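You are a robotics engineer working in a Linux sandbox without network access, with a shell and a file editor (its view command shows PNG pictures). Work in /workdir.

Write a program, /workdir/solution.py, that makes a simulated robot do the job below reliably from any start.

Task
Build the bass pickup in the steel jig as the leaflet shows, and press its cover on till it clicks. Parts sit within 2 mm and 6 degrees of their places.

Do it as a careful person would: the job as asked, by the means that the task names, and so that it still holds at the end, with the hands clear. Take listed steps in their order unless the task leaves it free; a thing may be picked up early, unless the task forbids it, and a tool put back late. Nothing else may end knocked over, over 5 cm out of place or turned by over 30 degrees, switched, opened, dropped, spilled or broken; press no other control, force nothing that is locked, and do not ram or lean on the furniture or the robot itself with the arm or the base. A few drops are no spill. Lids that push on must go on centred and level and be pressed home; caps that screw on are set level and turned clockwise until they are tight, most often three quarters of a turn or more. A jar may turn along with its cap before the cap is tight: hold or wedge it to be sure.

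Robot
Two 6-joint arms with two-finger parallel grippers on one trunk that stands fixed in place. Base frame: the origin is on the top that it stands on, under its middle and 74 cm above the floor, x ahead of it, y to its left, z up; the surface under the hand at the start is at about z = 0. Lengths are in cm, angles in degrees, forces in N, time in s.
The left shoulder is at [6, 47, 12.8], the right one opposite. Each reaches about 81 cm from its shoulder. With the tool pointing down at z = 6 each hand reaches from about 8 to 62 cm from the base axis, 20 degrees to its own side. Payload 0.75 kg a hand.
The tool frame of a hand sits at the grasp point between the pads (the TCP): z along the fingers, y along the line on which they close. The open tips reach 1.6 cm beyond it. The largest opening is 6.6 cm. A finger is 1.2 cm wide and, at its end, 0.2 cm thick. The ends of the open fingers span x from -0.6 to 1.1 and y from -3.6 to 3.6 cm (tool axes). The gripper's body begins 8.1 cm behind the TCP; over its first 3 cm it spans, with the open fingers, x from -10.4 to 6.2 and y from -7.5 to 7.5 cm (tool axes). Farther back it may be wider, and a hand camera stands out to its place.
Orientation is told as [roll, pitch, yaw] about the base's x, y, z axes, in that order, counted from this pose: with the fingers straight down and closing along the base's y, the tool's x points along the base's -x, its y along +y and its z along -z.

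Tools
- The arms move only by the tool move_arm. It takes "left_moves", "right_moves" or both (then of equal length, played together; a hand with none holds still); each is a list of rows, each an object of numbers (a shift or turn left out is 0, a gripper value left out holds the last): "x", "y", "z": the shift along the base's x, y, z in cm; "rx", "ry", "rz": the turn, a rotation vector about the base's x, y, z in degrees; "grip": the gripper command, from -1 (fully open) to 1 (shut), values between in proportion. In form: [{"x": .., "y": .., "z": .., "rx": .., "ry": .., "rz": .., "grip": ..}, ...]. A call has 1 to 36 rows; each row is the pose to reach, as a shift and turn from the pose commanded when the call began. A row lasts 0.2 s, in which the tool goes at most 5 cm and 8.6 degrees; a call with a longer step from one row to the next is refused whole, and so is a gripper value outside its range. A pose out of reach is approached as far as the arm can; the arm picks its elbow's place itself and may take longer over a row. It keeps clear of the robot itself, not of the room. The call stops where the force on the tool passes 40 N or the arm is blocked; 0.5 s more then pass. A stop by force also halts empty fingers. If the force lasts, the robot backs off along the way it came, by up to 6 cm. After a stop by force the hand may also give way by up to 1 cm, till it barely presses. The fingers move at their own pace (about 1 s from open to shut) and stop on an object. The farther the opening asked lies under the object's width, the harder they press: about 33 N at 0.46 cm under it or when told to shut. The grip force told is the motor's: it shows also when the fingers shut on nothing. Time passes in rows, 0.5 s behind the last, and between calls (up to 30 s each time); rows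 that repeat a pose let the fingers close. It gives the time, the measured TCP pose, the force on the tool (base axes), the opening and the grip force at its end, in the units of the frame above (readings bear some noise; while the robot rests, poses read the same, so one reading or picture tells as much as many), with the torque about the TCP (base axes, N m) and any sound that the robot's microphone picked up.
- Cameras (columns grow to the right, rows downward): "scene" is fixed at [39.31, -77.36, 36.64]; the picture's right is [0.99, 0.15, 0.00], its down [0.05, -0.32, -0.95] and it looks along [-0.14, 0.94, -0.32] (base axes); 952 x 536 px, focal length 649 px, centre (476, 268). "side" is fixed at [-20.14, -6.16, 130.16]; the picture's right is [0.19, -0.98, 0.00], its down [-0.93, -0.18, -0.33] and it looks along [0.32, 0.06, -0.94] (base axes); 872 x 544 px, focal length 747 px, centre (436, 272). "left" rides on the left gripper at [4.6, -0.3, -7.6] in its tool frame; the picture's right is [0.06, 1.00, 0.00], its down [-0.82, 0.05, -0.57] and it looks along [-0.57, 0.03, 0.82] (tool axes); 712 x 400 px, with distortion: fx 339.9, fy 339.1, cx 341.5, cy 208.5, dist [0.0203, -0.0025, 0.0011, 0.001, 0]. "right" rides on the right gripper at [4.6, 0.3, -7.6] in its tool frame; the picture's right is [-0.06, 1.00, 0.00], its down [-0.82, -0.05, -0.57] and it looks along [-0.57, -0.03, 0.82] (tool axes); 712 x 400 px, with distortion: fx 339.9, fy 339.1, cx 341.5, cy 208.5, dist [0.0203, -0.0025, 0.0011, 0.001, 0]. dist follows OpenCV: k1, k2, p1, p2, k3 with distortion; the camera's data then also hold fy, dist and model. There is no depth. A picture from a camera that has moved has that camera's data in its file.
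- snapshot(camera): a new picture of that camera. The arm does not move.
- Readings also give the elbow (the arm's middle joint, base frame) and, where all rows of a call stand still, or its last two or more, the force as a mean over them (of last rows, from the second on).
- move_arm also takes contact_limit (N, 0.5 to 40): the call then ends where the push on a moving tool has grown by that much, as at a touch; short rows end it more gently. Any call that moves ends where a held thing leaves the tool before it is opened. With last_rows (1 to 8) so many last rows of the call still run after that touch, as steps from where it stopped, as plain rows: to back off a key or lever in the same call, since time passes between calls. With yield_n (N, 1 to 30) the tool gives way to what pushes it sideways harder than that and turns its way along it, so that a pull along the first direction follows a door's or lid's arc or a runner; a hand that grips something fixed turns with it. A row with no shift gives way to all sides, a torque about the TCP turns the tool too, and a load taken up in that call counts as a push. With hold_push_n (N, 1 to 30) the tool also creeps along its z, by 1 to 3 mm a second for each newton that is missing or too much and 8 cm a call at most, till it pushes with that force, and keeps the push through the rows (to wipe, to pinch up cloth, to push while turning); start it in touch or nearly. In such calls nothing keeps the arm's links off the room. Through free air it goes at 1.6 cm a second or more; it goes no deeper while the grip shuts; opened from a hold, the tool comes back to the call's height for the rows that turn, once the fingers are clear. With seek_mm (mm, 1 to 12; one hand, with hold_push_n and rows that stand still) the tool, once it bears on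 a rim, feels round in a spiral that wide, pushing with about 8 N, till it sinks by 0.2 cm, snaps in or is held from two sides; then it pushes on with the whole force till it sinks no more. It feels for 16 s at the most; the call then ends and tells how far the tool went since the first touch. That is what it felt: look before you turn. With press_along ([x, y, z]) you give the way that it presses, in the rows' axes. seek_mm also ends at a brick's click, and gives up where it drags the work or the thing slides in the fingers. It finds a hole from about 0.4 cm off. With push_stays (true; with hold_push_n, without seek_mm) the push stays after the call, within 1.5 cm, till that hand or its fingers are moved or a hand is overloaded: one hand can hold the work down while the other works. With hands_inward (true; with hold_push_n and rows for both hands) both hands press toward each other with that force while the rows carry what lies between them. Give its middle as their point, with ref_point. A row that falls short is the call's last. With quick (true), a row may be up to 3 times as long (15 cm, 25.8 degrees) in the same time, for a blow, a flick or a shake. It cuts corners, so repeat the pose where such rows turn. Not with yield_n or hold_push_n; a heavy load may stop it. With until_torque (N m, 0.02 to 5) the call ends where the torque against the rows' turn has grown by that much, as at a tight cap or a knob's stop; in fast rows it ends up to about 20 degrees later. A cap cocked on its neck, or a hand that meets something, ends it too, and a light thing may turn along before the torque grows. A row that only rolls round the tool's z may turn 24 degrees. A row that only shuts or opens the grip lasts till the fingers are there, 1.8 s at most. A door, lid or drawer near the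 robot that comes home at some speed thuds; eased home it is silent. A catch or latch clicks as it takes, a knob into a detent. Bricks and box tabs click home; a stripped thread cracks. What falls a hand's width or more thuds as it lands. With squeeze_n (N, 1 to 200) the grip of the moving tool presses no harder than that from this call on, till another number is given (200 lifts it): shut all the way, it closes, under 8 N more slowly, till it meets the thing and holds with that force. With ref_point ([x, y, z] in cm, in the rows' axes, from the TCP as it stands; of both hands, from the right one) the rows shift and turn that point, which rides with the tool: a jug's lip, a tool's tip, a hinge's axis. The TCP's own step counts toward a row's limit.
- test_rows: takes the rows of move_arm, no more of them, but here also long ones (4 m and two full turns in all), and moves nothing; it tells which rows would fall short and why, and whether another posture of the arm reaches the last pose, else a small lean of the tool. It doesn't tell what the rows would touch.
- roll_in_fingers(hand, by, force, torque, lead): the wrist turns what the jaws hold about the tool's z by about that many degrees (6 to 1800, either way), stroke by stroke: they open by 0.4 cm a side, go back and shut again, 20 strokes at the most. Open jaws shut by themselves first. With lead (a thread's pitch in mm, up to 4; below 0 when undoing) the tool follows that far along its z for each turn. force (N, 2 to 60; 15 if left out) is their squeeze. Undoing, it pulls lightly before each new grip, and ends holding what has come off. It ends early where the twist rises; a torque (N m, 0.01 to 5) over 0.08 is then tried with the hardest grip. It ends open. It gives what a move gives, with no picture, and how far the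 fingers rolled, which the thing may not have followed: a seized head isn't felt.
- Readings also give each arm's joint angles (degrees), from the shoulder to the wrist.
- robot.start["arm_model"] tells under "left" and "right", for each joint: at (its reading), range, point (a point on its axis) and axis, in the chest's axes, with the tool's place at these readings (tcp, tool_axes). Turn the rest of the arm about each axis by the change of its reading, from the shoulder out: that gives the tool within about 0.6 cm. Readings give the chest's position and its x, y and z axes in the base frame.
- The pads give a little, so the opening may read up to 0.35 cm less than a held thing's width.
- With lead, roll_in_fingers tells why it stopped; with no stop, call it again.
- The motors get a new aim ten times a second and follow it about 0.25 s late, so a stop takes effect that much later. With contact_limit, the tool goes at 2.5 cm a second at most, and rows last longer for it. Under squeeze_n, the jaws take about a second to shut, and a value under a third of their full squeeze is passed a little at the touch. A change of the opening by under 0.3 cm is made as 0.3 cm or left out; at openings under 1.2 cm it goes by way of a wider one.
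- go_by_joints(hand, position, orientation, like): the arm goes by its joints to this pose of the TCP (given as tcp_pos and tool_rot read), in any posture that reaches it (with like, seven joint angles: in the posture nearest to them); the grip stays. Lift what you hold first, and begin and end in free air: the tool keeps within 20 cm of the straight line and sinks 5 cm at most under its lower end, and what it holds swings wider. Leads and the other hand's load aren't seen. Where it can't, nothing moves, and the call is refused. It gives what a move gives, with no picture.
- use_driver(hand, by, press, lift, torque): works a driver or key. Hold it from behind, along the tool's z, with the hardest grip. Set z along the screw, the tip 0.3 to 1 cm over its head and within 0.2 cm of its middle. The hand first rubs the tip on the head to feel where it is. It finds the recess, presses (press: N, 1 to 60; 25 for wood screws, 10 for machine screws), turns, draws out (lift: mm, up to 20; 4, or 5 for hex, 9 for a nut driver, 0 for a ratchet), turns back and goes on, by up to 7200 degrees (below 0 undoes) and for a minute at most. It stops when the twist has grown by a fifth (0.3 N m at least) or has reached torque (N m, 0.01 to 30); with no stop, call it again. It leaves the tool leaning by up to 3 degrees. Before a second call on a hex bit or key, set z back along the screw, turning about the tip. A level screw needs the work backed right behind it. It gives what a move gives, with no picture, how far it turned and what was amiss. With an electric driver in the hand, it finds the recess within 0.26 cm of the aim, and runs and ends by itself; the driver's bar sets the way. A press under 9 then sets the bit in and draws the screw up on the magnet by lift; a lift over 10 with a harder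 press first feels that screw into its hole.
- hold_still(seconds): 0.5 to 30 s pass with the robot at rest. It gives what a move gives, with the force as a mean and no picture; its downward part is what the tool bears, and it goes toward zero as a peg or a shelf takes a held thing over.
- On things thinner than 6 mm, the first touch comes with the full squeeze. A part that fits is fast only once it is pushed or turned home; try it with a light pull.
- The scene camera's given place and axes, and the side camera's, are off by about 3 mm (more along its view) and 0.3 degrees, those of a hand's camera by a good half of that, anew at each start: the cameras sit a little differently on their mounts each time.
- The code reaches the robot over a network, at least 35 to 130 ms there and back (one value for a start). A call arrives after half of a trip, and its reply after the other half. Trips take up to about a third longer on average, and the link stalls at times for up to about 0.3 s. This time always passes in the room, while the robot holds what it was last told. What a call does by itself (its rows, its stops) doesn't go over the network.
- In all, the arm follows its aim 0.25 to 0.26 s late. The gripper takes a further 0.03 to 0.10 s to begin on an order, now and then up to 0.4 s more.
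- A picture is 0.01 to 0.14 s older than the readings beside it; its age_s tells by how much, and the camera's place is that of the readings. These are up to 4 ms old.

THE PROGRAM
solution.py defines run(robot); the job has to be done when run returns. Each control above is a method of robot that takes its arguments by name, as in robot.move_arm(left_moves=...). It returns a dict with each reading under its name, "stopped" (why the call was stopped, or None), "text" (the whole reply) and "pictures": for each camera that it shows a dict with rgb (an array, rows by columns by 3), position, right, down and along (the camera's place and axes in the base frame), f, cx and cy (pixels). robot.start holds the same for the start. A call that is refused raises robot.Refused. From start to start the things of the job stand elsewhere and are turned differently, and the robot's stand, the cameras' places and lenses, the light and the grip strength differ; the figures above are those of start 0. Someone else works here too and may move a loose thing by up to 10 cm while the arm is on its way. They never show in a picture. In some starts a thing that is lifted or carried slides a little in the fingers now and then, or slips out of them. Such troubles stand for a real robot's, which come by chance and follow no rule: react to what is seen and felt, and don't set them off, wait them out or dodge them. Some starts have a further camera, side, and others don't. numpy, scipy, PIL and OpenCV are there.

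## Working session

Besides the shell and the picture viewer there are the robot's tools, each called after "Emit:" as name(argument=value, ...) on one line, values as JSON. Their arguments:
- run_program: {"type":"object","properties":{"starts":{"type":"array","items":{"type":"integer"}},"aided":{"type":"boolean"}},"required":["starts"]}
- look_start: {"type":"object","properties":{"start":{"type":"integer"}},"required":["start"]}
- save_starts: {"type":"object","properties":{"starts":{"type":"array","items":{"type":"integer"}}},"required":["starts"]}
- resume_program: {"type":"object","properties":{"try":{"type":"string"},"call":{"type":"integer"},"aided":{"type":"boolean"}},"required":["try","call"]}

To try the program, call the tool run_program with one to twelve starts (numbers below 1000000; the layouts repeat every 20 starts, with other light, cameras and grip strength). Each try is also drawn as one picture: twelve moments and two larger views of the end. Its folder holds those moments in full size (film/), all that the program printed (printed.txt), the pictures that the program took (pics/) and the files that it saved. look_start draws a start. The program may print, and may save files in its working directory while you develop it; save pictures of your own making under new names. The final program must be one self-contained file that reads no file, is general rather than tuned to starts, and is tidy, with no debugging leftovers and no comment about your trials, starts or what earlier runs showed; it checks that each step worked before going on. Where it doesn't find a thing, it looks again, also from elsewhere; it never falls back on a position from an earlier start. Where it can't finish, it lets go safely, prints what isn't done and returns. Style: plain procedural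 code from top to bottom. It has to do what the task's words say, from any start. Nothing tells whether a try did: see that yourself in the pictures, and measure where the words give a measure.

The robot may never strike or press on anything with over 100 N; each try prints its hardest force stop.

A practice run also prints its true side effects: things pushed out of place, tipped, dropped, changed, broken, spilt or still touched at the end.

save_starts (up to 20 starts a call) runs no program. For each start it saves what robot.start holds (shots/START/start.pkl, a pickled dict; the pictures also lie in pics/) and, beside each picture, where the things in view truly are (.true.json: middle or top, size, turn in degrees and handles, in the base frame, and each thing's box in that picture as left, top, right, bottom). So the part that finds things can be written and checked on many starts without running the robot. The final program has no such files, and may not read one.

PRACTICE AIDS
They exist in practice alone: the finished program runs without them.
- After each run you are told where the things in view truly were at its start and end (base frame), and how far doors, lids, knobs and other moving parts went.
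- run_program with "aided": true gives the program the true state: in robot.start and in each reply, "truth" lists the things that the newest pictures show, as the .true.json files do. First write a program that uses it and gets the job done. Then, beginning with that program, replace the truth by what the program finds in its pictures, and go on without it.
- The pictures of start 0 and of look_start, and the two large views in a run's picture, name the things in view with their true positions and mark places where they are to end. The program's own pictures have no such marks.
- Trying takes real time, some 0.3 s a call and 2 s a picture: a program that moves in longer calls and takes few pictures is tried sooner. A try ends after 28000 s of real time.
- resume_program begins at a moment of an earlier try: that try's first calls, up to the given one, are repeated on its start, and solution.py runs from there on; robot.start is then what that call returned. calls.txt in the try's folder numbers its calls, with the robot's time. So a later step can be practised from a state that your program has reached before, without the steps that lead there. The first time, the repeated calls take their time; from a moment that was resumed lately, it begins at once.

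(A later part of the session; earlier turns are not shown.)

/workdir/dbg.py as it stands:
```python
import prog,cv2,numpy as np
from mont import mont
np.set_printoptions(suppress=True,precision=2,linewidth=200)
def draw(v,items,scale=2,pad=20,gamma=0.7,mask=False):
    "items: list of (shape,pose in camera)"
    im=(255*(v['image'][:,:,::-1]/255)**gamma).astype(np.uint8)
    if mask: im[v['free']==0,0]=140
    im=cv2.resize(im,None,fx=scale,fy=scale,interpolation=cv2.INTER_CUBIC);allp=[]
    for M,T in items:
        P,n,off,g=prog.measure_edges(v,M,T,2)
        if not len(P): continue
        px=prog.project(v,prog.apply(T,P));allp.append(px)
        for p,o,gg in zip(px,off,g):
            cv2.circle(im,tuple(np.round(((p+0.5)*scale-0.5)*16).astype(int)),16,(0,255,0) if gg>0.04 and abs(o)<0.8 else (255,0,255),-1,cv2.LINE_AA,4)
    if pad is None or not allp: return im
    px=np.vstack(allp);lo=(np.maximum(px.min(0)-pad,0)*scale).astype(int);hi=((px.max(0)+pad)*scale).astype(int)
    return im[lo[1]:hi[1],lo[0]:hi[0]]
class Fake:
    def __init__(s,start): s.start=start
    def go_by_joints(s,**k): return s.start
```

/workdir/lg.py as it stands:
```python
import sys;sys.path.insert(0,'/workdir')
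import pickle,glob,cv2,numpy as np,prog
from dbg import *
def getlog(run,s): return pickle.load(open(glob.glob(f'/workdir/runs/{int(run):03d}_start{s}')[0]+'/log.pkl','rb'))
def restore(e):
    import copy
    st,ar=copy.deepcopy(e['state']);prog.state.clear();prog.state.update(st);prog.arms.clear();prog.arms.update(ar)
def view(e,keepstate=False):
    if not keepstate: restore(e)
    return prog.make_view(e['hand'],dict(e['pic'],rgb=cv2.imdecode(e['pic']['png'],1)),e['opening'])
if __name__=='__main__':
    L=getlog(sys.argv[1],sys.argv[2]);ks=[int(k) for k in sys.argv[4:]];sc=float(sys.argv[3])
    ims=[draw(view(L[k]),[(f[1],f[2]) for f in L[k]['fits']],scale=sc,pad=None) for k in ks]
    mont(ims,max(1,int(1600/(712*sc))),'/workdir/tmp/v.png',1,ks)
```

Emit:
run_program(starts=[0,9])

```text
start 0: the program ran to its end; ended at 1109 s after 639 calls; force stops 0; side effects: bp pole3 is still touched; picture: runs/021_start0/film.png
truly, at the start (base frame, cm): base plate middle [40.8, 23.5, 1.8], turned -90.0 degrees; ferrite bar middle [22.2, 23.5, 2.0], turned -90.0 degrees; wound coil middle [37.5, 13.8, 1.2], turned 6.0 degrees; ferrite bar middle [26.8, 23.5, 2.0], turned -90.0 degrees; wound coil middle [22.9, 32.6, 1.5], turned -70.0 degrees; pole piece middle [40.9, -21.9, 1.8], turned 163.0 degrees; pole piece middle [17.4, -20.8, 0.9], turned 127.0 degrees; pole piece middle [16.8, -24.7, 0.9], turned 5.0 degrees; pole piece middle [18.6, -32.4, 0.9], turned 89.0 degrees; pole piece middle [42.5, -15.5, 1.8], turned -98.0 degrees; pole piece middle [35.4, -20.3, 1.8], turned 56.0 degrees; pole piece middle [34.4, -25.7, 1.8], turned -50.0 degrees; pole piece middle [34.0, -13.7, 1.8], turned -93.0 degrees; pickup cover middle [42.7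, -8.5, 2.0], turned -91.0 degrees; pole board middle [32.8, -17.5, 0.7], turned -90.0 degrees; steel pickup jig middle [30.0, 3.0, 1.0], turned -90.0 degrees
truly, at the end (base frame, cm): base plate middle [34.0, 2.5, 2.9], turned -91.0 degrees; ferrite bar middle [29.1, 3.0, 2.1], turned -92.0 degrees; wound coil middle [30.8, 2.9, 3.0], turned 89.0 degrees; ferrite bar middle [32.9, 2.5, 2.6], turned -91.0 degrees; wound coil middle [27.5, 3.1, 2.9], turned -94.0 degrees; pole piece middle [40.9, -21.9, 1.8], turned 163.0 degrees; pole piece middle [17.4, -20.8, 0.9], turned 127.0 degrees; pole piece middle [29.4, 0.3, 3.3], turned 86.0 degrees; pole piece middle [28.0, -0.2, 5.4], turned -47.0 degrees; pole piece middle [42.5, -15.5, 1.8], turned -98.0 degrees; pole piece middle [35.4, -20.3, 1.8], turned 56.0 degrees; pole piece middle [34.4, -25.7, 1.8], turned -50.0 degrees; pole piece middle [34.0, -13.7, 1.8], turned -93.0 degrees; pickup cover middle [42.7, -8.5, 2.0], turned -91.0 degrees; steel pickup jig middle [30.0, 3.0, 1.0], turned -90.0 degrees; pole board middle [32.8, -17.5, 0.7], turned -90.0 degrees
the coil is not where it was
the pole is not in its seat
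the pole cannot be made out in the fingers
end t 1108.9 real 1208 built 5

start 9: the program ran to its end; ended at 750 s after 458 calls; force stops 0; side effects: none; picture: runs/021_start9/film.png
truly, at the start (base frame, cm): base plate middle [32.2, 25.3, 1.8], turned -4.0 degrees; ferrite bar middle [17.2, 18.5, 2.0], turned -90.0 degrees; wound coil middle [21.3, 28.0, 1.1], turned 0.0 degrees; ferrite bar middle [21.8, 18.5, 2.0], turned -90.0 degrees; wound coil middle [18.2, 11.0, 1.6], turned 25.0 degrees; pole piece middle [28.0, -12.9, 0.9], turned 77.0 degrees; pole piece middle [11.3, -20.7, 0.9], turned -59.0 degrees; pole piece middle [10.6, -25.1, 0.9], turned -22.0 degrees; pole piece middle [20.0, -35.1, 0.9], turned 32.0 degrees; pole piece middle [40.3, -14.2, 0.9], turned -160.0 degrees; pole piece middle [29.5, -29.7, 1.8], turned 11.0 degrees; pole piece middle [25.6, -30.2, 1.8], turned -87.0 degrees; pole piece middle [38.6, -28.5, 1.8], turned 141.0 degrees; pickup cover middle [29.9, -20.4, 2.1], turned -70.0 degrees; pole board middle [27.0, -22.5, 0.7], turned -90.0 degrees; leaflet middle [52.5, -2.0, 13.3], turned -90.0 degrees
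truly, at the end (base frame, cm): base plate middle [25.0, -2.0, 2.6], turned 90.0 degrees; ferrite bar middle [26.2, -1.9, 2.4], turned -90.0 degrees; wound coil middle [26.2, -1.9, 3.5], turned 90.0 degrees; ferrite bar middle [23.9, -2.0, 2.4], turned -90.0 degrees; wound coil middle [23.9, -2.0, 3.5], turned 90.0 degrees; pole piece middle [23.9, -4.7, 3.7], turned -99.0 degrees; pole piece middle [26.2, -4.6, 3.7], turned 31.0 degrees; pole piece middle [24.0, -2.9, 3.7], turned 56.0 degrees; pole piece middle [20.0, -35.1, 0.9], turned 32.0 degrees; pole piece middle [26.0, -3.2, 4.5], turned -178.0 degrees; pole piece middle [23.9, 0.7, 4.8], turned 94.0 degrees; pole piece middle [23.8, -0.7, 4.5], turned -173.0 degrees; pole piece middle [26.1, -1.4, 4.5], turned 164.0 degrees; pickup cover middle [30.1, -20.3, 2.1], turned -70.0 degrees; steel pickup jig middle [25.0, -2.0, 1.0], turned -90.0 degrees; coil board middle [27.0, 18.5, 0.8], turned -90.0 degrees
the pole is not where it was
the pole is not where it was
Traceback (most recent call last):
  File "/workdir/harness.py", line 60, in go
    try: (body or prog.run)(Proxy(robot))
         ~~~~~~~~~~~~~~~~~~^^^^^^^^^^^^^^
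  File "/workdir/prog.py", line 1255, in run
    fit_part(kind, number)
    ~~~~~~~~^^^^^^^^^^^^^^
  File "/workdir/harness.py", line 13, in g
    try: r=f(*a,**k)
           ~^^^^^^^^
  File "/workdir/prog.py", line 1233, in fit_part
    thing = max((thing for thing in state["things"] if thing["kind"] == kind), key=lambda thing: thing["merit"])
ValueError: max() iterable argument is empty

end t 750.0 real 811 built 12
```

```bash
cd /workdir; cut -c1-150 runs/021_start9/log.txt | head -120
```

```text
 120 #62 v21 survey jig [24.66 -1.91 90.28] leaflet 42.75 [('cover', 1), ('plate', 1), ('coil', 2), ('bar', 4), ('pole', 8)] [7, 7]
 120 #62 v21 PART plate 0
 139 #65 v22   again 0.05 [31.74 25.47  1.57] tilt 1.2 share 0.78 n 195
 142 #67 v23   again 0.03 [31.72 25.45  1.58] tilt 1.0 share 0.68 n 195
 149 #71 v23   settle mm [ 0.33 -0.01  0.69] [ 0.  -0.   0.1]
 151 #72 v23  picked left w 4.51 pinch [-3.97  0.    0.48] axis [ 0.  0. -1.] q [  38.   12.  114.   -2.   51. -146.]
 158 #75 v24   held mm [-1.  -0.3  0.6] deg [ 0.2  0.4 -0.5] share 0.81 n 185 w 4.51
 158 #75 v24   work mm [-0.2 -0.5  0.2] deg [ 0.  -0.2 -0.2] share 0.85 n 60
 161 #76 v24   settle mm [ 0.2  -0.07 -0.32] [ 0.  -0.1 -0.3]
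 161 #77 v25   held mm [-0.1  0.  -0. ] deg [-0.1  0.1  0. ] share 0.79 n 185 w 4.51
 161 #77 v25   work mm [-0.3 -0.3  0.6] deg [-0.  -0.1 -0.3] share 0.90 n 68
 163 #78 v25  lowered True mm [0.3 0.3 2.3] deg [ 0.2 -0.2  0.3] F [2.9, -7.8, 8.2]
 169 #82 v26   work mm [-0.4 -0.4 -0. ] deg [-0.   0.1 -0.1] share 0.97 n 75
 169 #82 v26  inspect plate mm [-1.7 -0.3  2.7] deg [-0.6  0.8  0.2] share 0.97 n 75
 169 #82 v26 PART bar 0
 178 #86 v27   again 0.12 [21.3  18.65  1.85] tilt 1.0 share 0.91 n 75
 181 #88 v28   again 0.07 [21.29 18.64  1.92] tilt 1.3 share 0.89 n 75
 187 #92 v28   settle mm [0.2  0.49 0.31] [ 0.1 -0.1  0. ]
 189 #93 v28  picked left w 1.08 pinch [-0.05  0.    0.37] axis [-0.  0. -1.] q [ 63.   5. 124.  -2.  50. 154.]
 194 #95 v29   held mm [-0.6 -0.2  1.3] deg [-1.2  0.7  0.2] share 1.00 n 49 w 1.08
 194 #95 v29   work mm [0.4 0.3 0.3] deg [-0.1 -0.1 -0.1] share 0.64 n 122
 201 #99 v29   settle mm [-0.33  0.06  0.86] [-0.   0.2 -0.3]
 201 #100 v30   held mm [-0.1 -0.1  0.2] deg [ 0.   0.2 -0.1] share 0.98 n 49 w 1.08
 201 #100 v30   work mm [-0.8  0.7  1. ] deg [ 0.1 -0.2 -0. ] share 0.74 n 107
 210 #107 v30   settle mm [-0.26  0.2  -1.84] [0.  0.1 0.1]
 210 #108 v31   held mm [0.  0.  0.1] deg [-0.3  0.2 -0. ] share 0.98 n 49 w 1.08
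 210 #108 v31   work mm [1.6 1.4 2.1] deg [-0.  -0.  -0.3] share 0.62 n 103
 218 #114 v31   settle mm [-0.42  0.47 -0.68] [ 0.   0.1 -0.1]
 218 #115 v32   held mm [-0. -0.  0.] deg [-0.1  0.1 -0.1] share 0.96 n 49 w 1.08
 218 #115 v32   work mm [1.6 0.8 0.9] deg [-0.  0. -0.] share 0.65 n 118
 224 #120 v32   settle mm [-0.27 -0.44 -0.01] [ 0.1  0.  -0. ]
 224 #121 v33   held mm [-0. -0. -0.] deg [ 0. -0. -0.] share 0.98 n 49 w 1.08
 224 #121 v33   work mm [-0.2  0.8  0.8] deg [ 0.   0.  -0.1] share 0.62 n 113
 232 #127 v33   settle mm [0.11 0.06 0.25] [-0.2 -0.1  0.3]
 232 #128 v34   held mm [ 0.  0. -0.] deg [ 0.1 -0.  -0.1] share 1.00 n 48 w 1.08
 232 #128 v34   work mm [1.5 1.  1. ] deg [-0.  -0.   0.3] share 0.68 n 111
 237 #131 v34   settle mm [ 0.12 -0.39 -0.76] [-0.1 -0.   0.1]
 239 #132 v34  lowered True mm [-0.5 -0.4  2.6] deg [-0.1 -0.  -0.1] F [2.1, -5.6, 3.8]
 244 #136 v35   work mm [-0.4  0.5  0.5] deg [-0.2 -0.3  0.1] share 0.61 n 191
 244 #136 v35  inspect bar mm [ 2.2  1.  -0.8] deg [-0.2 -0.6 -0.3] share 1.00 n 56
 244 #136 v35 PART bar 1
 254 #140 v36   again 0.15 [16.77 18.55  1.83] tilt 1.7 share 0.95 n 75
 257 #142 v37   again 0.13 [16.78 18.54  1.95] tilt 1.1 share 0.95 n 75
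 262 #145 v37   settle mm [ 0.42 -0.66  0.81] [-0.3 -0.1  0.1]
 264 #146 v37  picked left w 1.08 pinch [0.07 0.   0.32] axis [ 0.01  0.   -1.  ] q [ 71.   3. 126.  -2.  49. -18.]
 269 #148 v38   held mm [0.6 0.1 0.8] deg [ 0.6  0.1 -0.3] share 0.93 n 48 w 1.08
 269 #148 v38   work mm [ 0.5 -0.2  0.8] deg [-0.2  0.3  0. ] share 0.81 n 128
 274 #151 v38   settle mm [ 0.43 -0.11  0.2 ] [-0.1 -0.  -0.1]
 274 #152 v39   held mm [ 0.   0.1 -0. ] deg [0.7 0.  0. ] share 0.96 n 49 w 1.08
 274 #152 v39   work mm [ 0.5 -0.2  0.7] deg [-0.2  0.3 -0.1] share 0.73 n 125
 275 #153 v39  lowered True mm [0.6 0.2 2.5] deg [ 0.  -0.2  0. ] F [4.7, -10.8, 9.6]
 281 #157 v40   work mm [0.5 0.1 0. ] deg [-0.2 -0.1 -0.1] share 0.75 n 233
 281 #157 v40  inspect bar mm [0.7 0.8 0.2] deg [ 0.2  0.5 -0.1] share 1.00 n 56
 281 #157 v40 PART coil 0
 288 #160 v41   again 0.08 [17.79 11.05  1.57] tilt 0.3 share 0.95 n 134
 291 #162 v42   again 0.04 [17.79 11.07  1.61] tilt 1.3 share 0.90 n 144
 296 #165 v42   settle mm [ 0.04  0.53 -0.37] [0.3 0.  0. ]
 298 #166 v42  picked left w 2.13 pinch [-1.03 -0.01  0.94] axis [-0. -0. -1.] q [ 74.  14. 111.  -1.  52.  99.]
 303 #168 v43   held mm [-0.3 -0.   0.7] deg [ 0.3 -0.1  0.2] share 0.81 n 121 w 2.13
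 303 #168 v43   work mm [-0.8  0.4  0. ] deg [-0.1 -0.  -0. ] share 0.70 n 103
 312 #174 v43   settle mm [-0.06 -0.21  0.27] [-0.3  0.1 -0.1]
 312 #175 v44   held mm [-0.1 -0.   0.2] deg [-0.   0.2 -0. ] share 0.83 n 121 w 2.13
 312 #175 v44   work mm [0.  0.3 0. ] deg [-0.1 -0.  -0.1] share 0.72 n 98
 320 #182 v44   settle mm [-0.32  0.76  0.63] [-0.  -0.  -0.1]
 320 #183 v45   held mm [-0. -0.  0.] deg [ 0.  0. -0.] share 0.81 n 121 w 2.13
 320 #183 v45   work mm [0.  0.3 0.1] deg [-0.1 -0.  -0.1] share 0.73 n 94
 329 #190 v45   settle mm [-0.64 -0.15 -0.08] [-0.2  0.  -0. ]
 329 #191 v46   held mm [ 0.1  0.  -0.1] deg [ 0.1 -0.1  0. ] share 0.79 n 121 w 2.13
 329 #191 v46   work mm [2.2 0.5 0.1] deg [-0. -0.  0.] share 0.66 n 96
 335 #195 v46   settle mm [ 0.2   0.14 -0.46] [ 0.1 -0.   0.1]
 335 #196 v47   held mm [ 0. -0. -0.] deg [-0. -0. -0.] share 0.81 n 121 w 2.13
 335 #196 v47   work mm [-0.3  0.5  0.2] deg [-0.1 -0.  -0.1] share 0.72 n 98
 343 #202 v47   settle mm [ 0.19 -0.1   0.63] [ 0.3  0.1 -0.1]
 343 #203 v48   held mm [-0.  -0.   0.1] deg [ 0.   0.1 -0. ] share 0.79 n 121 w 2.13
 343 #203 v48   work mm [0.2 0.3 0. ] deg [-0.1 -0.  -0.1] share 0.79 n 98
 345 #204 v48  lowered False mm [ 0.3 -0.5  6.8] deg [-0.2  0.1  0.1] F [-2.4, 7.7, 3.9]
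 348 #206 v49   held mm [ 0.1  0.  -0.1] deg [ 0.2 -0.1 -0. ] share 0.80 n 121 w 2.13
 348 #206 v49   work mm [-0.1  0.2  0. ] deg [ 0.1 -0.1 -0.2] share 0.69 n 102
 356 #211 v49   settle mm [ 0.27 -0.29  0.96] [-0.1 -0.1  0. ]
 356 #212 v50   held mm [-0.  -0.   0.1] deg [-0.1  0.1 -0. ] share 0.84 n 121 w 2.13
 356 #212 v50   work mm [-0.3  0.2  0.3] deg [ 0.1 -0.  -0.1] share 0.74 n 96
 358 #213 v50  lowered False mm [ 0.8 -0.4  5.2] deg [-0.1  0.   0. ] F [-0.4, 2.5, 2.2]
 362 #215 v51   held mm [ 0. -0. -0.] deg [-0.1  0.  -0. ] share 0.83 n 121 w 2.13
 362 #215 v51   work mm [-0.1  0.5  0. ] deg [ 0.  -0.1 -0.1] share 0.69 n 99
 368 #220 v51   settle mm [0.09 0.19 0.46] [-0.1 -0.  -0. ]
 368 #221 v52   held mm [-0. -0.  0.] deg [-0.1  0.   0. ] share 0.80 n 121 w 2.13
 368 #221 v52   work mm [ 0.3  0.6 -0.1] deg [-0.1  0.  -0.1] share 0.76 n 97
 370 #222 v52   settle mm [0.16 0.39 0.6 ] [ 0.1 -0.1 -0.1]
 370 #223 v53   held mm [-0.1 -0.   0.1] deg [-0.1  0.2 -0. ] share 0.83 n 121 w 2.13
 370 #223 v53   work mm [0.4 0.3 0.2] deg [-0.1 -0.  -0. ] share 0.75 n 98
 373 #224 v53  lowered True mm [ 0.4 -0.4  1.9] deg [-0.1 -0.2  0. ] F [-0.4, -0.5, 2.3]
 379 #228 v54   work mm [-0.5  0.4  0.2] deg [-0.1 -0.4  0.1] share 0.78 n 205
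 379 #228 v54  inspect coil mm [1.8 0.4 1.4] deg [-0.4  0.9 -0.2] share 0.84 n 127
 379 #228 v54 PART coil 1
 386 #231 v55   again 0.22 [20.73 28.2   1.25] tilt 25.4 share 0.61 n 134
 390 #233 v56   again 0.03 [20.76 28.2   1.25] tilt 27.1 share 0.84 n 140
 395 #236 v56   settle mm [ 0.72 -0.27  0.29] [-0.2  0.2  0.4]
 397 #237 v56  picked left w 2.13 pinch [-1.07  0.01  0.89] axis [-0.  0. -1.] q [ 33. -16. 156.  44.  32.  -5.]
 405 #240 v57   held mm [ 0.  -0.  -0.4] deg [-0.2 -0.4 -0.2] share 0.83 n 121 w 2.13
 405 #240 v57   work mm [-0.3  1.   0.7] deg [-0.  -0.1 -0. ] share 0.78 n 85
 416 #248 v57   settle mm [-0.07 -0.08  0.91] [ 0.   0.  -0.1]
 416 #249 v58   held mm [0. 0. 0.] deg [ 0.2 -0.  -0.1] share 0.85 n 121 w 2.13
 416 #249 v58   work mm [ 0.2  0.9 -0.1] deg [-0.3 -0.3  0.1] share 0.47 n 102
 418 #250 v58  lowered True mm [ 0.7 -0.2  5.3] deg [ 0.1 -0.2 -0.2] F [-1.3, 6.1, -0.8]
 424 #254 v59   work mm [-0.3  0.7  0.6] deg [-0.2 -0.2 -0.1] share 0.81 n 192
 424 #254 v59  inspect coil mm [1.4 0.8 0.7] deg [ 0.9  0.3 -0.2] share 0.88 n 132
 424 #254 v59 PART pole 0
 437 #259 v60   again 0.04 [ 27.76 -12.8    0.93] tilt 0.0 share 0.71 n 24
 441 #261 v61   again 0.03 [ 27.78 -12.79   0.95] tilt 0.0 share 0.88 n 24
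 448 #265 v61   settle mm [-0.37 -0.06  0.22] [0.1 0.  0.1]
 450 #266 v61  picked right w 0.78 pinch [-0.    0.01  1.33] axis [ 0. -0. -1.] q [ 58.  20. 104.  -1.  56. -34.]
 460 #270 v62   held mm [-0.1 -0.4  0. ] deg [ 0.1 -0.1  0. ] share 0.80 n 10 w 0.78
 460 #270 v62   work mm [-0.4 -0.1  1.3] deg [ 0.2 -0.   0.2] share 0.81 n 145
 468 #276 v62   settle mm [ 0.17 -0.46  0.19] [ 0.1 -0.2 -0.1]
 468 #277 v63   held mm [-0.   0.7  0.1] deg [-0.  0.  0.] share 0.80 n 10 w 0.78
 468 #277 v63   work mm [-0.5  0.2  1.7] deg [ 0.3 -0.1 -0. ] share 0.83 n 138
 471 #278 v63  lowered True mm [-1.1 -1.2  2.2] deg [-0.2  0.2  0.2] F [-0.2, 0.5, 0.6]
 477 #282 v64   work mm [ 0.3 -0.4  0.9] deg [-0.  -0.1 -0.1] share 0.85 n 180
 477 #282 v64  inspect pole mm [ 0.2 -0.4 -1.6] deg [ 0.  -0.1  0. ] share 0.85 n 180
 477 #282 v64 PART pole 1
```

View /workdir/runs/021_start9/film.png

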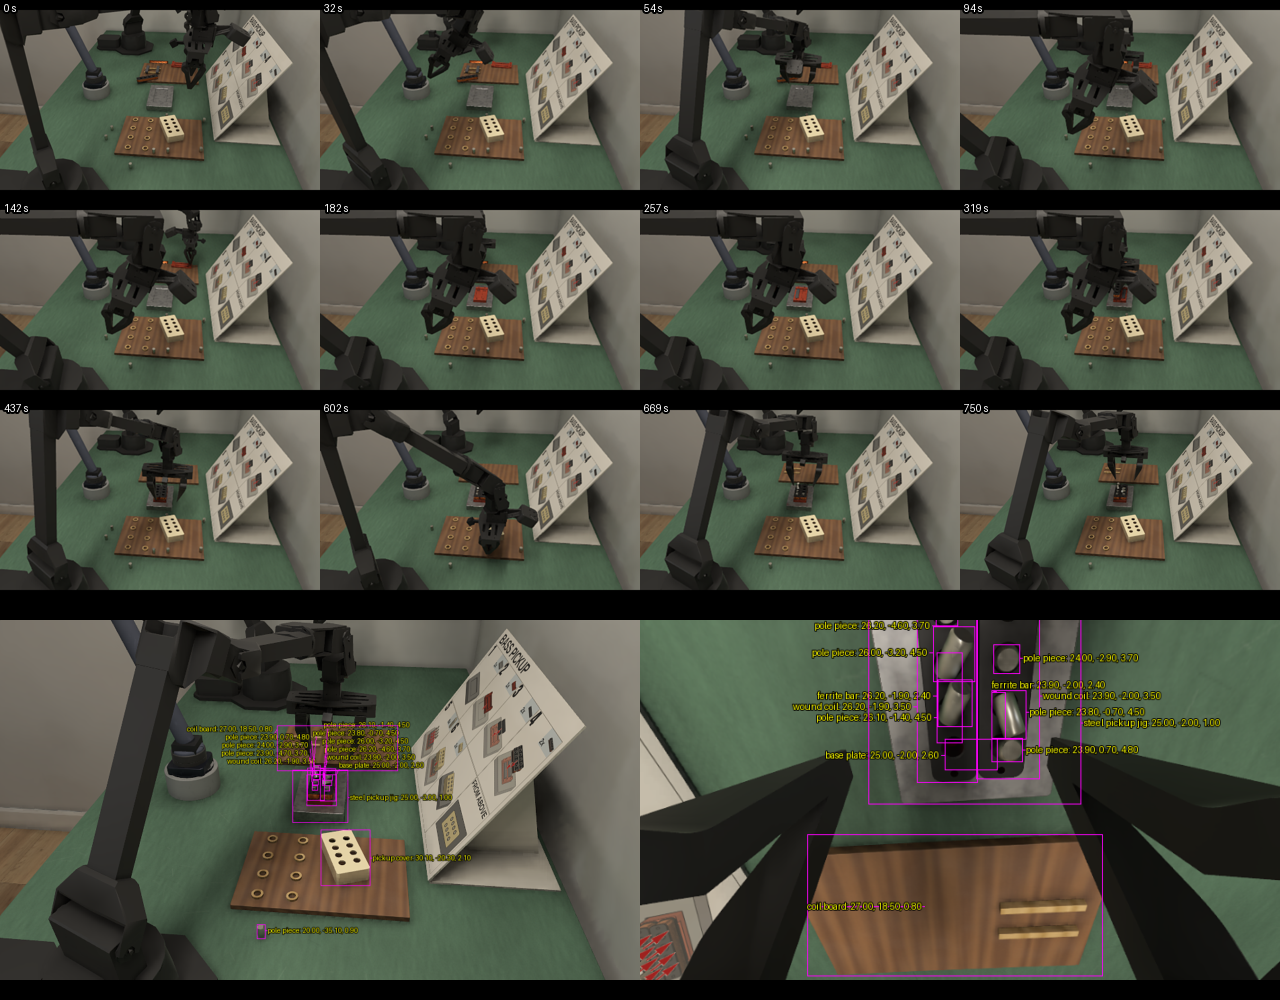

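```bash
cd /workdir; cut -c1-120 runs/021_start9/log.txt | tail -n +121 | grep -v settle | head -80; python3 lg.py 21 9 1.1 24 26 32 48 62 63
```

```text
 483 #285 v65   again 0.05 [ 10.37 -25.07   0.88] tilt 0.0 share 0.75 n 24
 486 #287 v66   again 0.19 [ 10.23 -25.1    0.76] tilt 0.1 share 0.78 n 24
 493 #291 v66  picked right w 0.78 pinch [0.01 0.01 1.41] axis [-0.13 -0.03 -0.99] q [ 72.  -7. 142.   8.  49.  49.]
 498 #293 v67   held mm [-4.3 -1.3 -2.4] deg [-0.1 -0.   0. ] share 0.53 n 14 w 0.78
 498 #293 v67   work mm [ 0.7 -0.5  1. ] deg [ 0.4 -0.3 -0. ] share 0.78 n 210
 510 #302 v68   held mm [6.6 2.1 3.7] deg [-0.  -0.1 -0. ] share 0.80 n 10 w 0.81
 510 #302 v68   work mm [ 0.5 -0.1  1.3] deg [ 0.4 -0.1 -0. ] share 0.83 n 206
 514 #305 v69   held mm [ 0.1 -0.1  0.1] deg [ 0. -0.  0.] share 0.90 n 10 w 0.81
 514 #305 v69   work mm [ 0.6 -0.3  1.2] deg [ 0.4 -0.2 -0.1] share 0.77 n 218
 517 #306 v69  lowered True mm [-0.6 -0.1  1.5] deg [ 0.2  0.2 -0.1] F [2.3, 8.6, 5.3]
 523 #310 v70   work mm [ 0.4 -0.7  0.9] deg [ 0.7  0.1 -0.1] share 0.76 n 377
 523 #310 v70  inspect pole mm [-0.9 -0.1 -0. ] deg [-0. -0. -0.] share 0.76 n 377
 523 #310 v70 PART pole 2
 527 #312 v71   again inf [ 19.79 -35.14   0.9 ] tilt 0.1 share 0.50 n 24
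 527 #312 v71 TROUBLE in pick_up the pole is not where it was
 527 #312 v71 PART pole 2
 531 #314 v72   again 0.03 [ 25.46 -30.14   1.87] tilt 0.1 share 0.67 n 24
 534 #316 v73   again 0.02 [ 25.49 -30.15   1.86] tilt 0.1 share 0.83 n 24
 542 #321 v73  picked right w 0.81 pinch [0.03 0.   1.35] axis [ 0.  0. -1.] q [ 40.  -6. 137.  -1.  48.  39.]
 549 #324 v74   held mm [-0.2  0.3  0.1] deg [-0.  -0.1  0. ] share 0.90 n 10 w 0.81
 549 #324 v74   work mm [ 0.1 -0.3  0.9] deg [ 0.4  0.1 -0.1] share 0.71 n 191
 554 #328 v75   held mm [-4.3 -0.1 -3.8] deg [0.  0.1 0. ] share 0.64 n 14 w 0.81
 554 #328 v75   work mm [ 0.1 -0.4  1.2] deg [ 0.3  0.1 -0.2] share 0.62 n 203
 561 #334 v76   held mm [-0.3 -0.3 -0. ] deg [ 0. -0.  0.] share 0.53 n 14 w 0.81
 561 #334 v76   work mm [ 0.1 -0.4  0.9] deg [ 0.4  0.1 -0.1] share 0.73 n 193
 565 #338 v77   held mm [ 0.  -0.5 -0. ] deg [0.1 0.  0. ] share 0.60 n 14 w 0.81
 565 #338 v77   work mm [ 0.1 -0.6  0.7] deg [ 0.4  0.1 -0.2] share 0.73 n 189
 570 #343 v78   held mm [-0.   0.1 -0. ] deg [-0.  0. -0.] share 0.68 n 14 w 0.81
 570 #343 v78   work mm [-0.2 -0.3  1. ] deg [ 0.4  0.1 -0.1] share 0.74 n 194
 571 #345 v79   held mm [-0.1 -0.6 -0. ] deg [ 0.  0. -0.] share 0.55 n 15 w 0.81
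 571 #345 v79   work mm [-0.2 -0.5  0.9] deg [ 0.3  0.1 -0.2] share 0.74 n 190
 578 #349 v79  lowered True mm [-2.6  1.4  7.1] deg [0.4 0.8 0.1] F [0.4, 0.3, 6.3]
 584 #353 v80   work mm [ 0.3 -0.3  0.9] deg [ 0.4  0.1 -0.1] share 0.79 n 329
 584 #353 v80  inspect pole mm [ 0.4 -0.6 -0. ] deg [ 0.  0. -0.] share 0.79 n 329
 584 #353 v80 PART pole 3
 590 #356 v81   again 0.07 [ 29.45 -29.62   1.74] tilt 0.2 share 1.00 n 24
 594 #358 v82   again 0.05 [ 29.5  -29.63   1.66] tilt 0.2 share 0.88 n 24
 605 #365 v82  picked right w 0.81 pinch [-0.03 -0.01  1.32] axis [-0.01 -0.01 -1.  ] q [ 36.   1. 129.  -1.  50.  34.]
 612 #368 v83   held mm [-4.8  0.2 -4.4] deg [ 0.   0.2 -0. ] share 0.77 n 13 w 0.81
 612 #368 v83   work mm [ 0.2 -0.3  1.2] deg [0.6 0.  0.1] share 0.74 n 196
 622 #377 v84   held mm [-0.  -0.1 -0. ] deg [ 0.  0. -0.] share 0.68 n 14 w 0.81
 622 #377 v84   work mm [ 0.5 -0.4  1.4] deg [0.4 0.  0.1] share 0.65 n 168
 626 #378 v84  lowered True mm [ 0.5 -0.6  4. ] deg [ 0.2 -0.4  0.3] F [0.6, 1.2, 2.5]
 632 #382 v85   work mm [ 0.4 -0.7  0.6] deg [0.3 0.1 0. ] share 0.67 n 201
 632 #382 v85  inspect pole mm [-1.3  0.5  0.9] deg [-0.  -0.2  0. ] share 1.00 n 24
 632 #382 v85 PART pole 4
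 637 #385 v86   again 0.05 [ 10.97 -20.76   0.87] tilt 0.0 share 0.79 n 24
 640 #387 v87   again 0.06 [ 11.   -20.74   0.91] tilt 0.0 share 0.79 n 24
 648 #391 v87  picked right w 0.81 pinch [0.03 0.01 1.44] axis [-0.14  0.01 -0.99] q [ 72.  -1. 135.   9.  49.  64.]
 654 #394 v88   held mm [0.8 0.  0.2] deg [ 0.  -0.1  0. ] share 1.00 n 10 w 0.81
 654 #394 v88   work mm [ 0.5 -0.5 -0.6] deg [ 0.4  0.  -0.1] share 0.66 n 194
 660 #399 v89   held mm [-0.   0.   0.1] deg [-0.  -0.1  0. ] share 1.00 n 10 w 0.81
 660 #399 v89   work mm [ 0.6 -0.4 -0.1] deg [ 0.5 -0.1 -0.1] share 0.73 n 193
 663 #400 v89  lowered True mm [ 0.7 -0.1  2. ] deg [0.1 0.1 0.1] F [-0.9, -4.0, 1.3]
 669 #404 v90   work mm [ 0.7 -0.8  0.6] deg [ 0.4  0.1 -0. ] share 0.66 n 464
 669 #404 v90  inspect pole mm [ 0.3 -0.1  0.2] deg [ 0. -0.  0.] share 0.66 n 464
 669 #404 v90 PART pole 5
 672 #406 v91   again 0.09 [ 40.14 -13.94   0.88] tilt 0.1 share 0.88 n 24
 675 #408 v92   again 0.15 [ 40.13 -13.83   0.69] tilt 0.2 share 1.00 n 24
 687 #416 v92  picked right w 0.81 pinch [0.01 0.06 1.48] axis [ 0.    0.01 -1.  ] q [ 45.  31.  85.  -1.  63. -47.]
 691 #418 v93   held mm [ 0.1 -5.4 -4.5] deg [-0.1 -0.  -0. ] share 0.78 n 18 w 0.81
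 691 #418 v93   work mm [ 1.3 -1.1  1.2] deg [ 0.1 -0.3 -0. ] share 0.65 n 255
 702 #427 v94   held mm [-0. -0.  0.] deg [-0. -0. -0.] share 0.77 n 18 w 0.81
 702 #427 v94   work mm [ 1.  -1.3  1.5] deg [-0.1 -0.3  0. ] share 0.66 n 248
 704 #429 v95   held mm [-0. -0.  0.] deg [-0. -0. -0.] share 0.84 n 18 w 0.81
 704 #429 v95   work mm [ 1.1 -1.1  1.7] deg [-0.1 -0.2  0.1] share 0.71 n 242
 707 #430 v95  lowered True mm [1.4 0.2 2.8] deg [ 0.  -0.2 -0.1] F [5.1, 7.4, 8.4]
 712 #434 v96   work mm [ 0.3 -0.9  0.7] deg [ 0.1  0.2 -0. ] share 0.67 n 410
 712 #434 v96  inspect pole mm [ 1.3 -0.8  1.3] deg [ 0. -0.  0.] share 0.67 n 410
 712 #434 v96 PART pole 6
 716 #436 v97   again inf [ 38.57 -28.36   1.89] tilt 0.1 share 0.46 n 24
 716 #436 v97 TROUBLE in pick_up the pole is not where it was
 716 #436 v97 PART pole 6
 718 #438 v98   again 0.17 [ 38.83 -28.06   1.35] tilt 0.2 share 1.00 n 24
 721 #440 v99   again 0.04 [ 38.84 -28.03   1.39] tilt 0.2 share 0.88 n 24
 729 #444 v99  picked right w 0.78 pinch [0.01 0.01 1.35] axis [-0. -0. -1.] q [ 31.  15. 110.  -1.  54. -31.]
 733 #446 v100   held mm [-2.4 -3.9 -4.1] deg [-0.2  0.  -0. ] share 0.64 n 14 w 0.78
 733 #446 v100   work mm [ 0.4 -1.   0.7] deg [0.3 0.2 0. ] share 0.63 n 247
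 741 #453 v101   held mm [-0.  0.  0.] deg [-0.  0. -0.] share 0.79 n 14 w 0.78
 741 #453 v101   work mm [ 1.  -1.   1.2] deg [-0.1 -0.2  0.2] share 0.63 n 235
```

View /workdir/tmp/v.png

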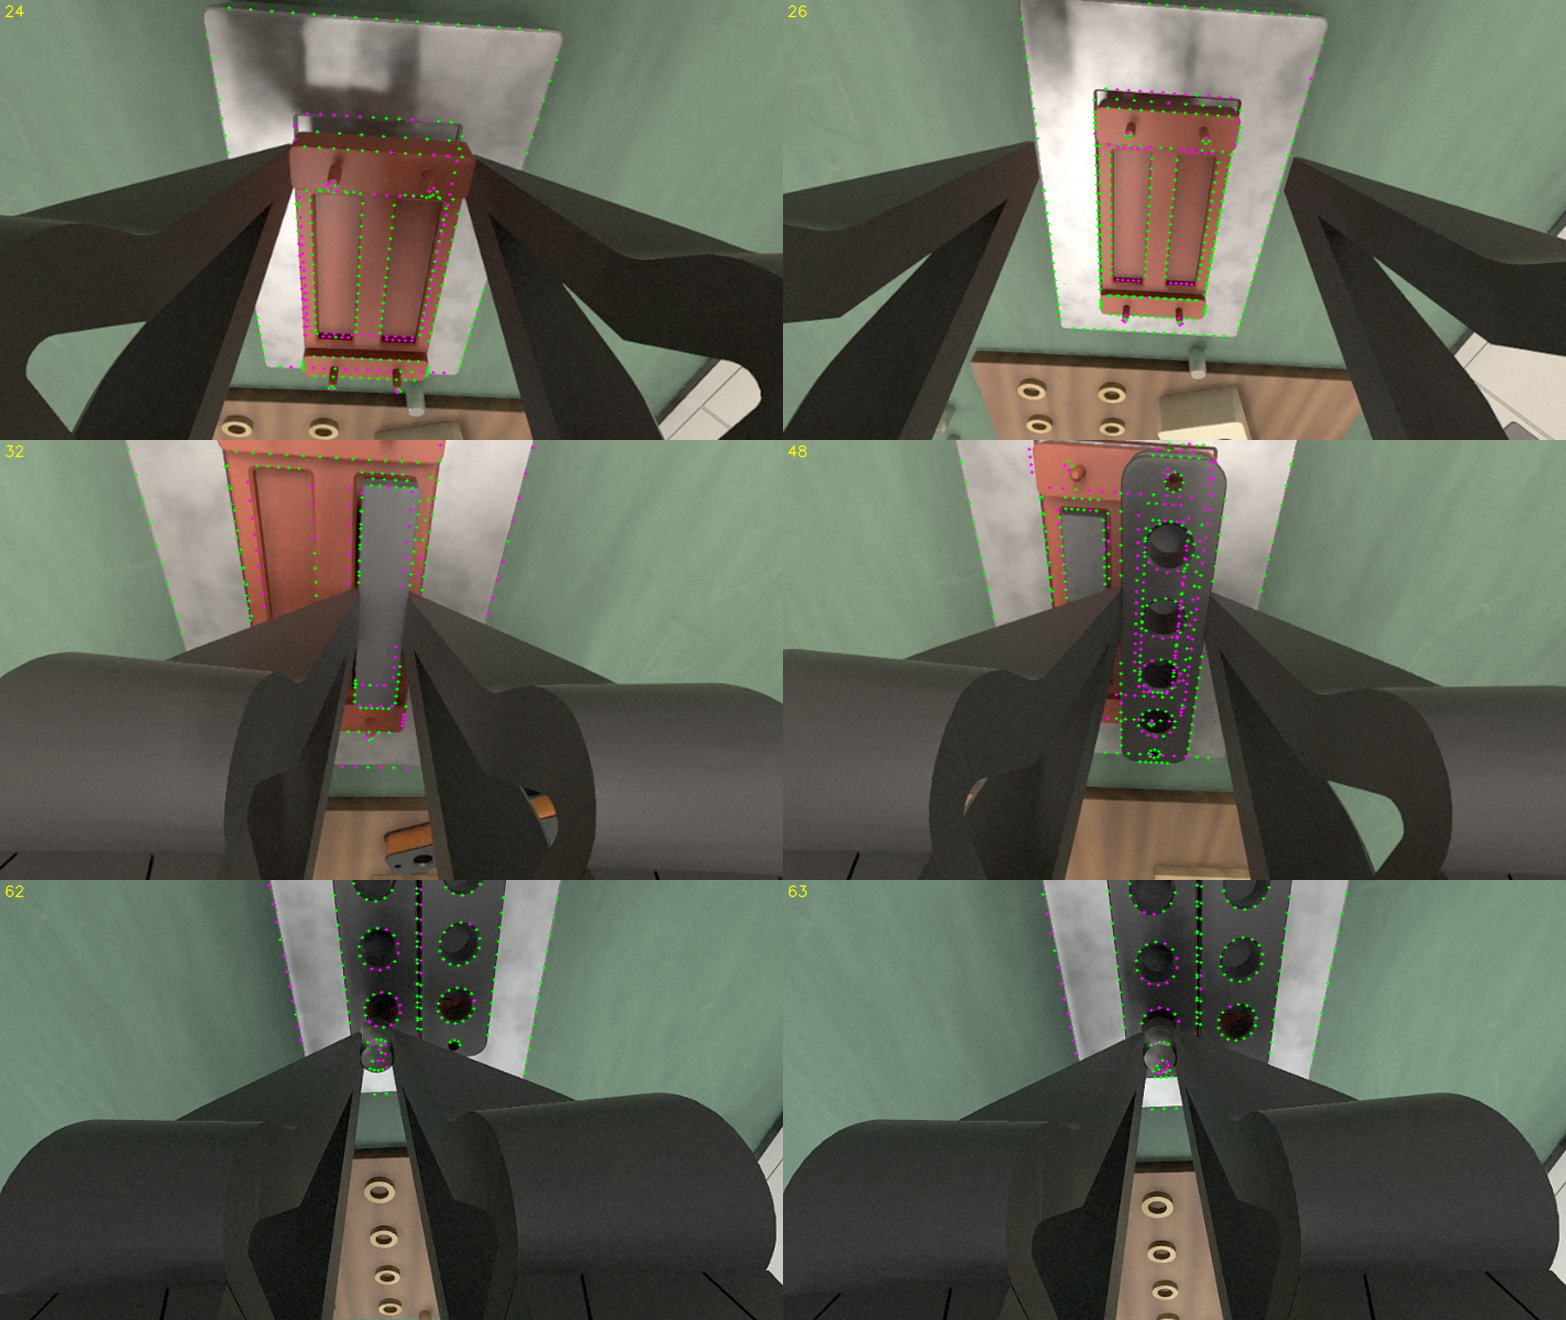

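```bash
cd /workdir; cut -c1-130 runs/021_start0/log.txt | grep -v settle | head -32
```

```text
 141 #74 v27 survey jig [29.63  2.79 89.74] leaflet 47.5 [('cover', 1), ('plate', 1), ('coil', 4), ('bar', 10), ('pole', 8)] [6, 6
 141 #74 v27 PART plate 0
 160 #76 v28   again 0.17 [40.78 23.15  1.44] tilt 1.0 share 0.87 n 195
 164 #78 v29   again 0.09 [40.83 23.1   1.48] tilt 1.0 share 0.75 n 195
 179 #86 v29  picked left w 4.55 pinch [ 3.91 -0.01  1.09] axis [-0.01 -0.01 -1.  ] q [ 29.  18. 106.   4.  55. -63.]
 183 #88 v30   held mm [-0.7  1.7  0.9] deg [ 0.6 -0.6  1.2] share 0.74 n 189 w 4.55
 183 #88 v30   work mm [-2.9 -0.8  1. ] deg [-0.1  0.3  0.1] share 0.93 n 61
 190 #94 v31   held mm [ 0. -0.  0.] deg [-0.  -0.1  0. ] share 0.73 n 189 w 4.55
 190 #94 v31   work mm [-3.3 -0.9  0.6] deg [-0.1  0.3  0.1] share 0.82 n 72
 193 #95 v31  lowered False mm [-0.4 -0.4  3.9] deg [-0.   0.   0.1] F [-0.3, -0.2, 6.9]
 196 #97 v32   held mm [-0.2  0.  -0.3] deg [-0.  0.  0.] share 0.74 n 188 w 4.55
 196 #97 v32   work mm [-3.  -0.9  0.7] deg [-0.1  0.3  0.1] share 0.95 n 61
 198 #99 v33   held mm [ 0.1 -0.   0.2] deg [-0.5 -0.1  0. ] share 0.80 n 188 w 4.55
 198 #99 v33   work mm [-3.  -0.7  0.8] deg [-0.1  0.3  0.1] share 0.78 n 73
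 201 #100 v33  lowered False mm [ 0.2 -0.3  3.6] deg [-0.2  0.   0. ] F [0.6, -0.2, 6.2]
 204 #102 v34   held mm [ 0.1 -0.   0.1] deg [ 0.1 -0.1  0. ] share 0.77 n 188 w 4.55
 204 #102 v34   work mm [-3.1 -0.4  0.6] deg [-0.   0.3  0.1] share 0.97 n 60
 208 #105 v35   held mm [0.1 0.  0.1] deg [ 0.4 -0.  -0. ] share 0.78 n 188 w 4.55
 208 #105 v35   work mm [-2.9 -0.7  0.9] deg [-0.   0.4 -0.1] share 0.73 n 70
 210 #106 v35  lowered False mm [-0.4 -0.2  3.8] deg [0.1 0.1 0.1] F [5.5, -7.0, 10.3]
 216 #110 v36   work mm [-3.2 -0.5  0.6] deg [-0.   0.4  0.1] share 1.00 n 71
 216 #110 v36  inspect plate mm [ 0.2 -1.5  2. ] deg [-3.2  0.1 -1.1] share 1.00 n 71
 216 #110 v36 PART bar 0
 220 #112 v37   again 0.19 [22.01 23.12  1.78] tilt 8.3 share 0.79 n 75
 223 #114 v38   again 0.20 [22.04 23.07  1.98] tilt 8.8 share 0.85 n 75
 237 #122 v38  picked left w 1.08 pinch [-0.06 -0.01  0.56] axis [-0.01 -0.01 -1.  ] q [ 50.   4. 127.  13.  55. -48.]
 242 #124 v39   held mm [-0.2  3.1  0.7] deg [-0.   6.2 -0.8] share 0.91 n 46 w 1.08
 242 #124 v39   work mm [0.  0.3 0.4] deg [-0.1  0.   0.3] share 0.55 n 99
 257 #133 v40   held mm [ 0.1 -0.3 -0.5] deg [-0.  -5.4  0.8] share 0.89 n 47 w 1.08
 257 #133 v40   work mm [ 3.3  0.5 -0.6] deg [-0.1 -0.1 -0.1] share 0.45 n 99
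 273 #142 v41   held mm [-0.2  0.1  1.7] deg [-0.2  6.1 -0.4] share 0.93 n 47 w 1.08
 273 #142 v41   work mm [-1.6  0.1  0.8] deg [0.  0.5 0.3] share 0.57 n 90
```

```bash
cd /workdir; python3 lg.py 21 0 0.74 29 30 35 36 38 39 41 44 46; cut -c1-130 runs/021_start0/log.txt | grep -E "PART|lowered|insp|picked|TROUB" | head -40
```

```text
 141 #74 v27 PART plate 0
 179 #86 v29  picked left w 4.55 pinch [ 3.91 -0.01  1.09] axis [-0.01 -0.01 -1.  ] q [ 29.  18. 106.   4.  55. -63.]
 193 #95 v31  lowered False mm [-0.4 -0.4  3.9] deg [-0.   0.   0.1] F [-0.3, -0.2, 6.9]
 201 #100 v33  lowered False mm [ 0.2 -0.3  3.6] deg [-0.2  0.   0. ] F [0.6, -0.2, 6.2]
 210 #106 v35  lowered False mm [-0.4 -0.2  3.8] deg [0.1 0.1 0.1] F [5.5, -7.0, 10.3]
 216 #110 v36  inspect plate mm [ 0.2 -1.5  2. ] deg [-3.2  0.1 -1.1] share 1.00 n 71
 216 #110 v36 PART bar 0
 237 #122 v38  picked left w 1.08 pinch [-0.06 -0.01  0.56] axis [-0.01 -0.01 -1.  ] q [ 50.   4. 127.  13.  55. -48.]
 337 #178 v44  lowered False mm [-1.  -0.5  7.1] deg [-0.2  0.6  0. ] F [-0.3, -3.0, 8.9]
 432 #234 v50  lowered False mm [ 0.8 -4.1  6.3] deg [-0.5  0.4  0.3] F [3.1, -8.3, 11.3]
 488 #272 v56  lowered False mm [-1.  -0.7  3.1] deg [-0.3  0.2 -0.3] F [0.7, 0.0, 2.9]
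 494 #276 v57  inspect bar mm [-1.1 -2.  -2.9] deg [ 0.2  0.7 -0.3] share 1.00 n 56
 494 #276 v57 PART bar 1
 515 #288 v59  picked left w 1.08 pinch [-0.07 -0.01  0.57] axis [-0.01 -0.01 -1.  ] q [ 46.   7. 123.   7.  52. -48.]
 608 #343 v65  lowered False mm [-1.4 -0.4  6.4] deg [-0.2  0.6 -0. ] F [2.2, -4.6, 12.2]
 707 #399 v71  lowered False mm [-1.8  0.3 10.1] deg [-0.3  0.6  0.1] F [-4.0, 3.2, 12.0]
 806 #455 v77  lowered False mm [-3.7  0.1 12.1] deg [-0.6  1.1 -0.1] F [1.8, -13.9, 15.5]
 812 #459 v78  inspect bar mm [ 3.  -4.4  1.9] deg [-0.4 -1.7  1.4] share 0.84 n 56
 812 #459 v78 PART coil 0
 835 #471 v80  picked left w 2.14 pinch [1.05 0.   0.79] axis [ 0.  0. -1.] q [ 29. -14. 150.  19.  39. -53.]
 853 #480 v82  lowered True mm [ 0.3  0.2 -2.5] deg [ 0.2 -0.3 -0.2] F [-0.8, 2.2, 0.1]
 859 #484 v83  inspect coil mm [ 0.1 -0.4 -2.7] deg [0.7 0.6 0.1] share 0.98 n 122
 859 #484 v83 PART coil 1
 865 #487 v84 TROUBLE in pick_up the coil is not where it was
 865 #487 v84 PART coil 1
 888 #499 v86  picked left w 2.14 pinch [ 1.2  -0.01  1.89] axis [ 0.02 -0.01 -1.  ] q [  45.   28.   90.    4.   61. -138.]
 953 #543 v92  lowered False mm [-2.  -1.2  6.7] deg [-0.4  0.7  0. ] F [3.5, -5.7, 10.1]
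 999 #576 v98  lowered False mm [-1.  -1.   6.2] deg [-0.3  0.6  0.3] F [-5.0, 8.8, 3.1]
1011 #583 v100  lowered True mm [-1.2 -0.5  2.7] deg [-0.3  0.2  0.4] F [-0.1, 0.4, 3.8]
1017 #587 v101  inspect coil mm [2.4 7.2 2.3] deg [0.5 0.6 0.2] share 0.50 n 117
1017 #587 v101 PART pole 0
1041 #599 v103  picked right w 0.81 pinch [ 0.01 -0.    1.35] axis [-0. -0. -1.] q [ 65.  -5. 139.  -1.  45.  63.]
1066 #614 v106  lowered True mm [ 1.2 -2.6  8.8] deg [-0.5 -0.7  0. ] F [1.3, 2.1, 5.8]
1072 #618 v107  inspect pole None share 0.50 n 393
1072 #618 v107 TROUBLE in fit_part the pole is not in its seat
1072 #618 v107 PART pole 0
1088 #626 v109  picked right w 0.78 pinch [-0.02 -0.02  1.4 ] axis [-0.1  -0.1  -0.99] q [ 51. -10. 144.  -1.  53.   3.]
1109 #639 v112 TROUBLE in see_held the pole cannot be made out in the fingers
```

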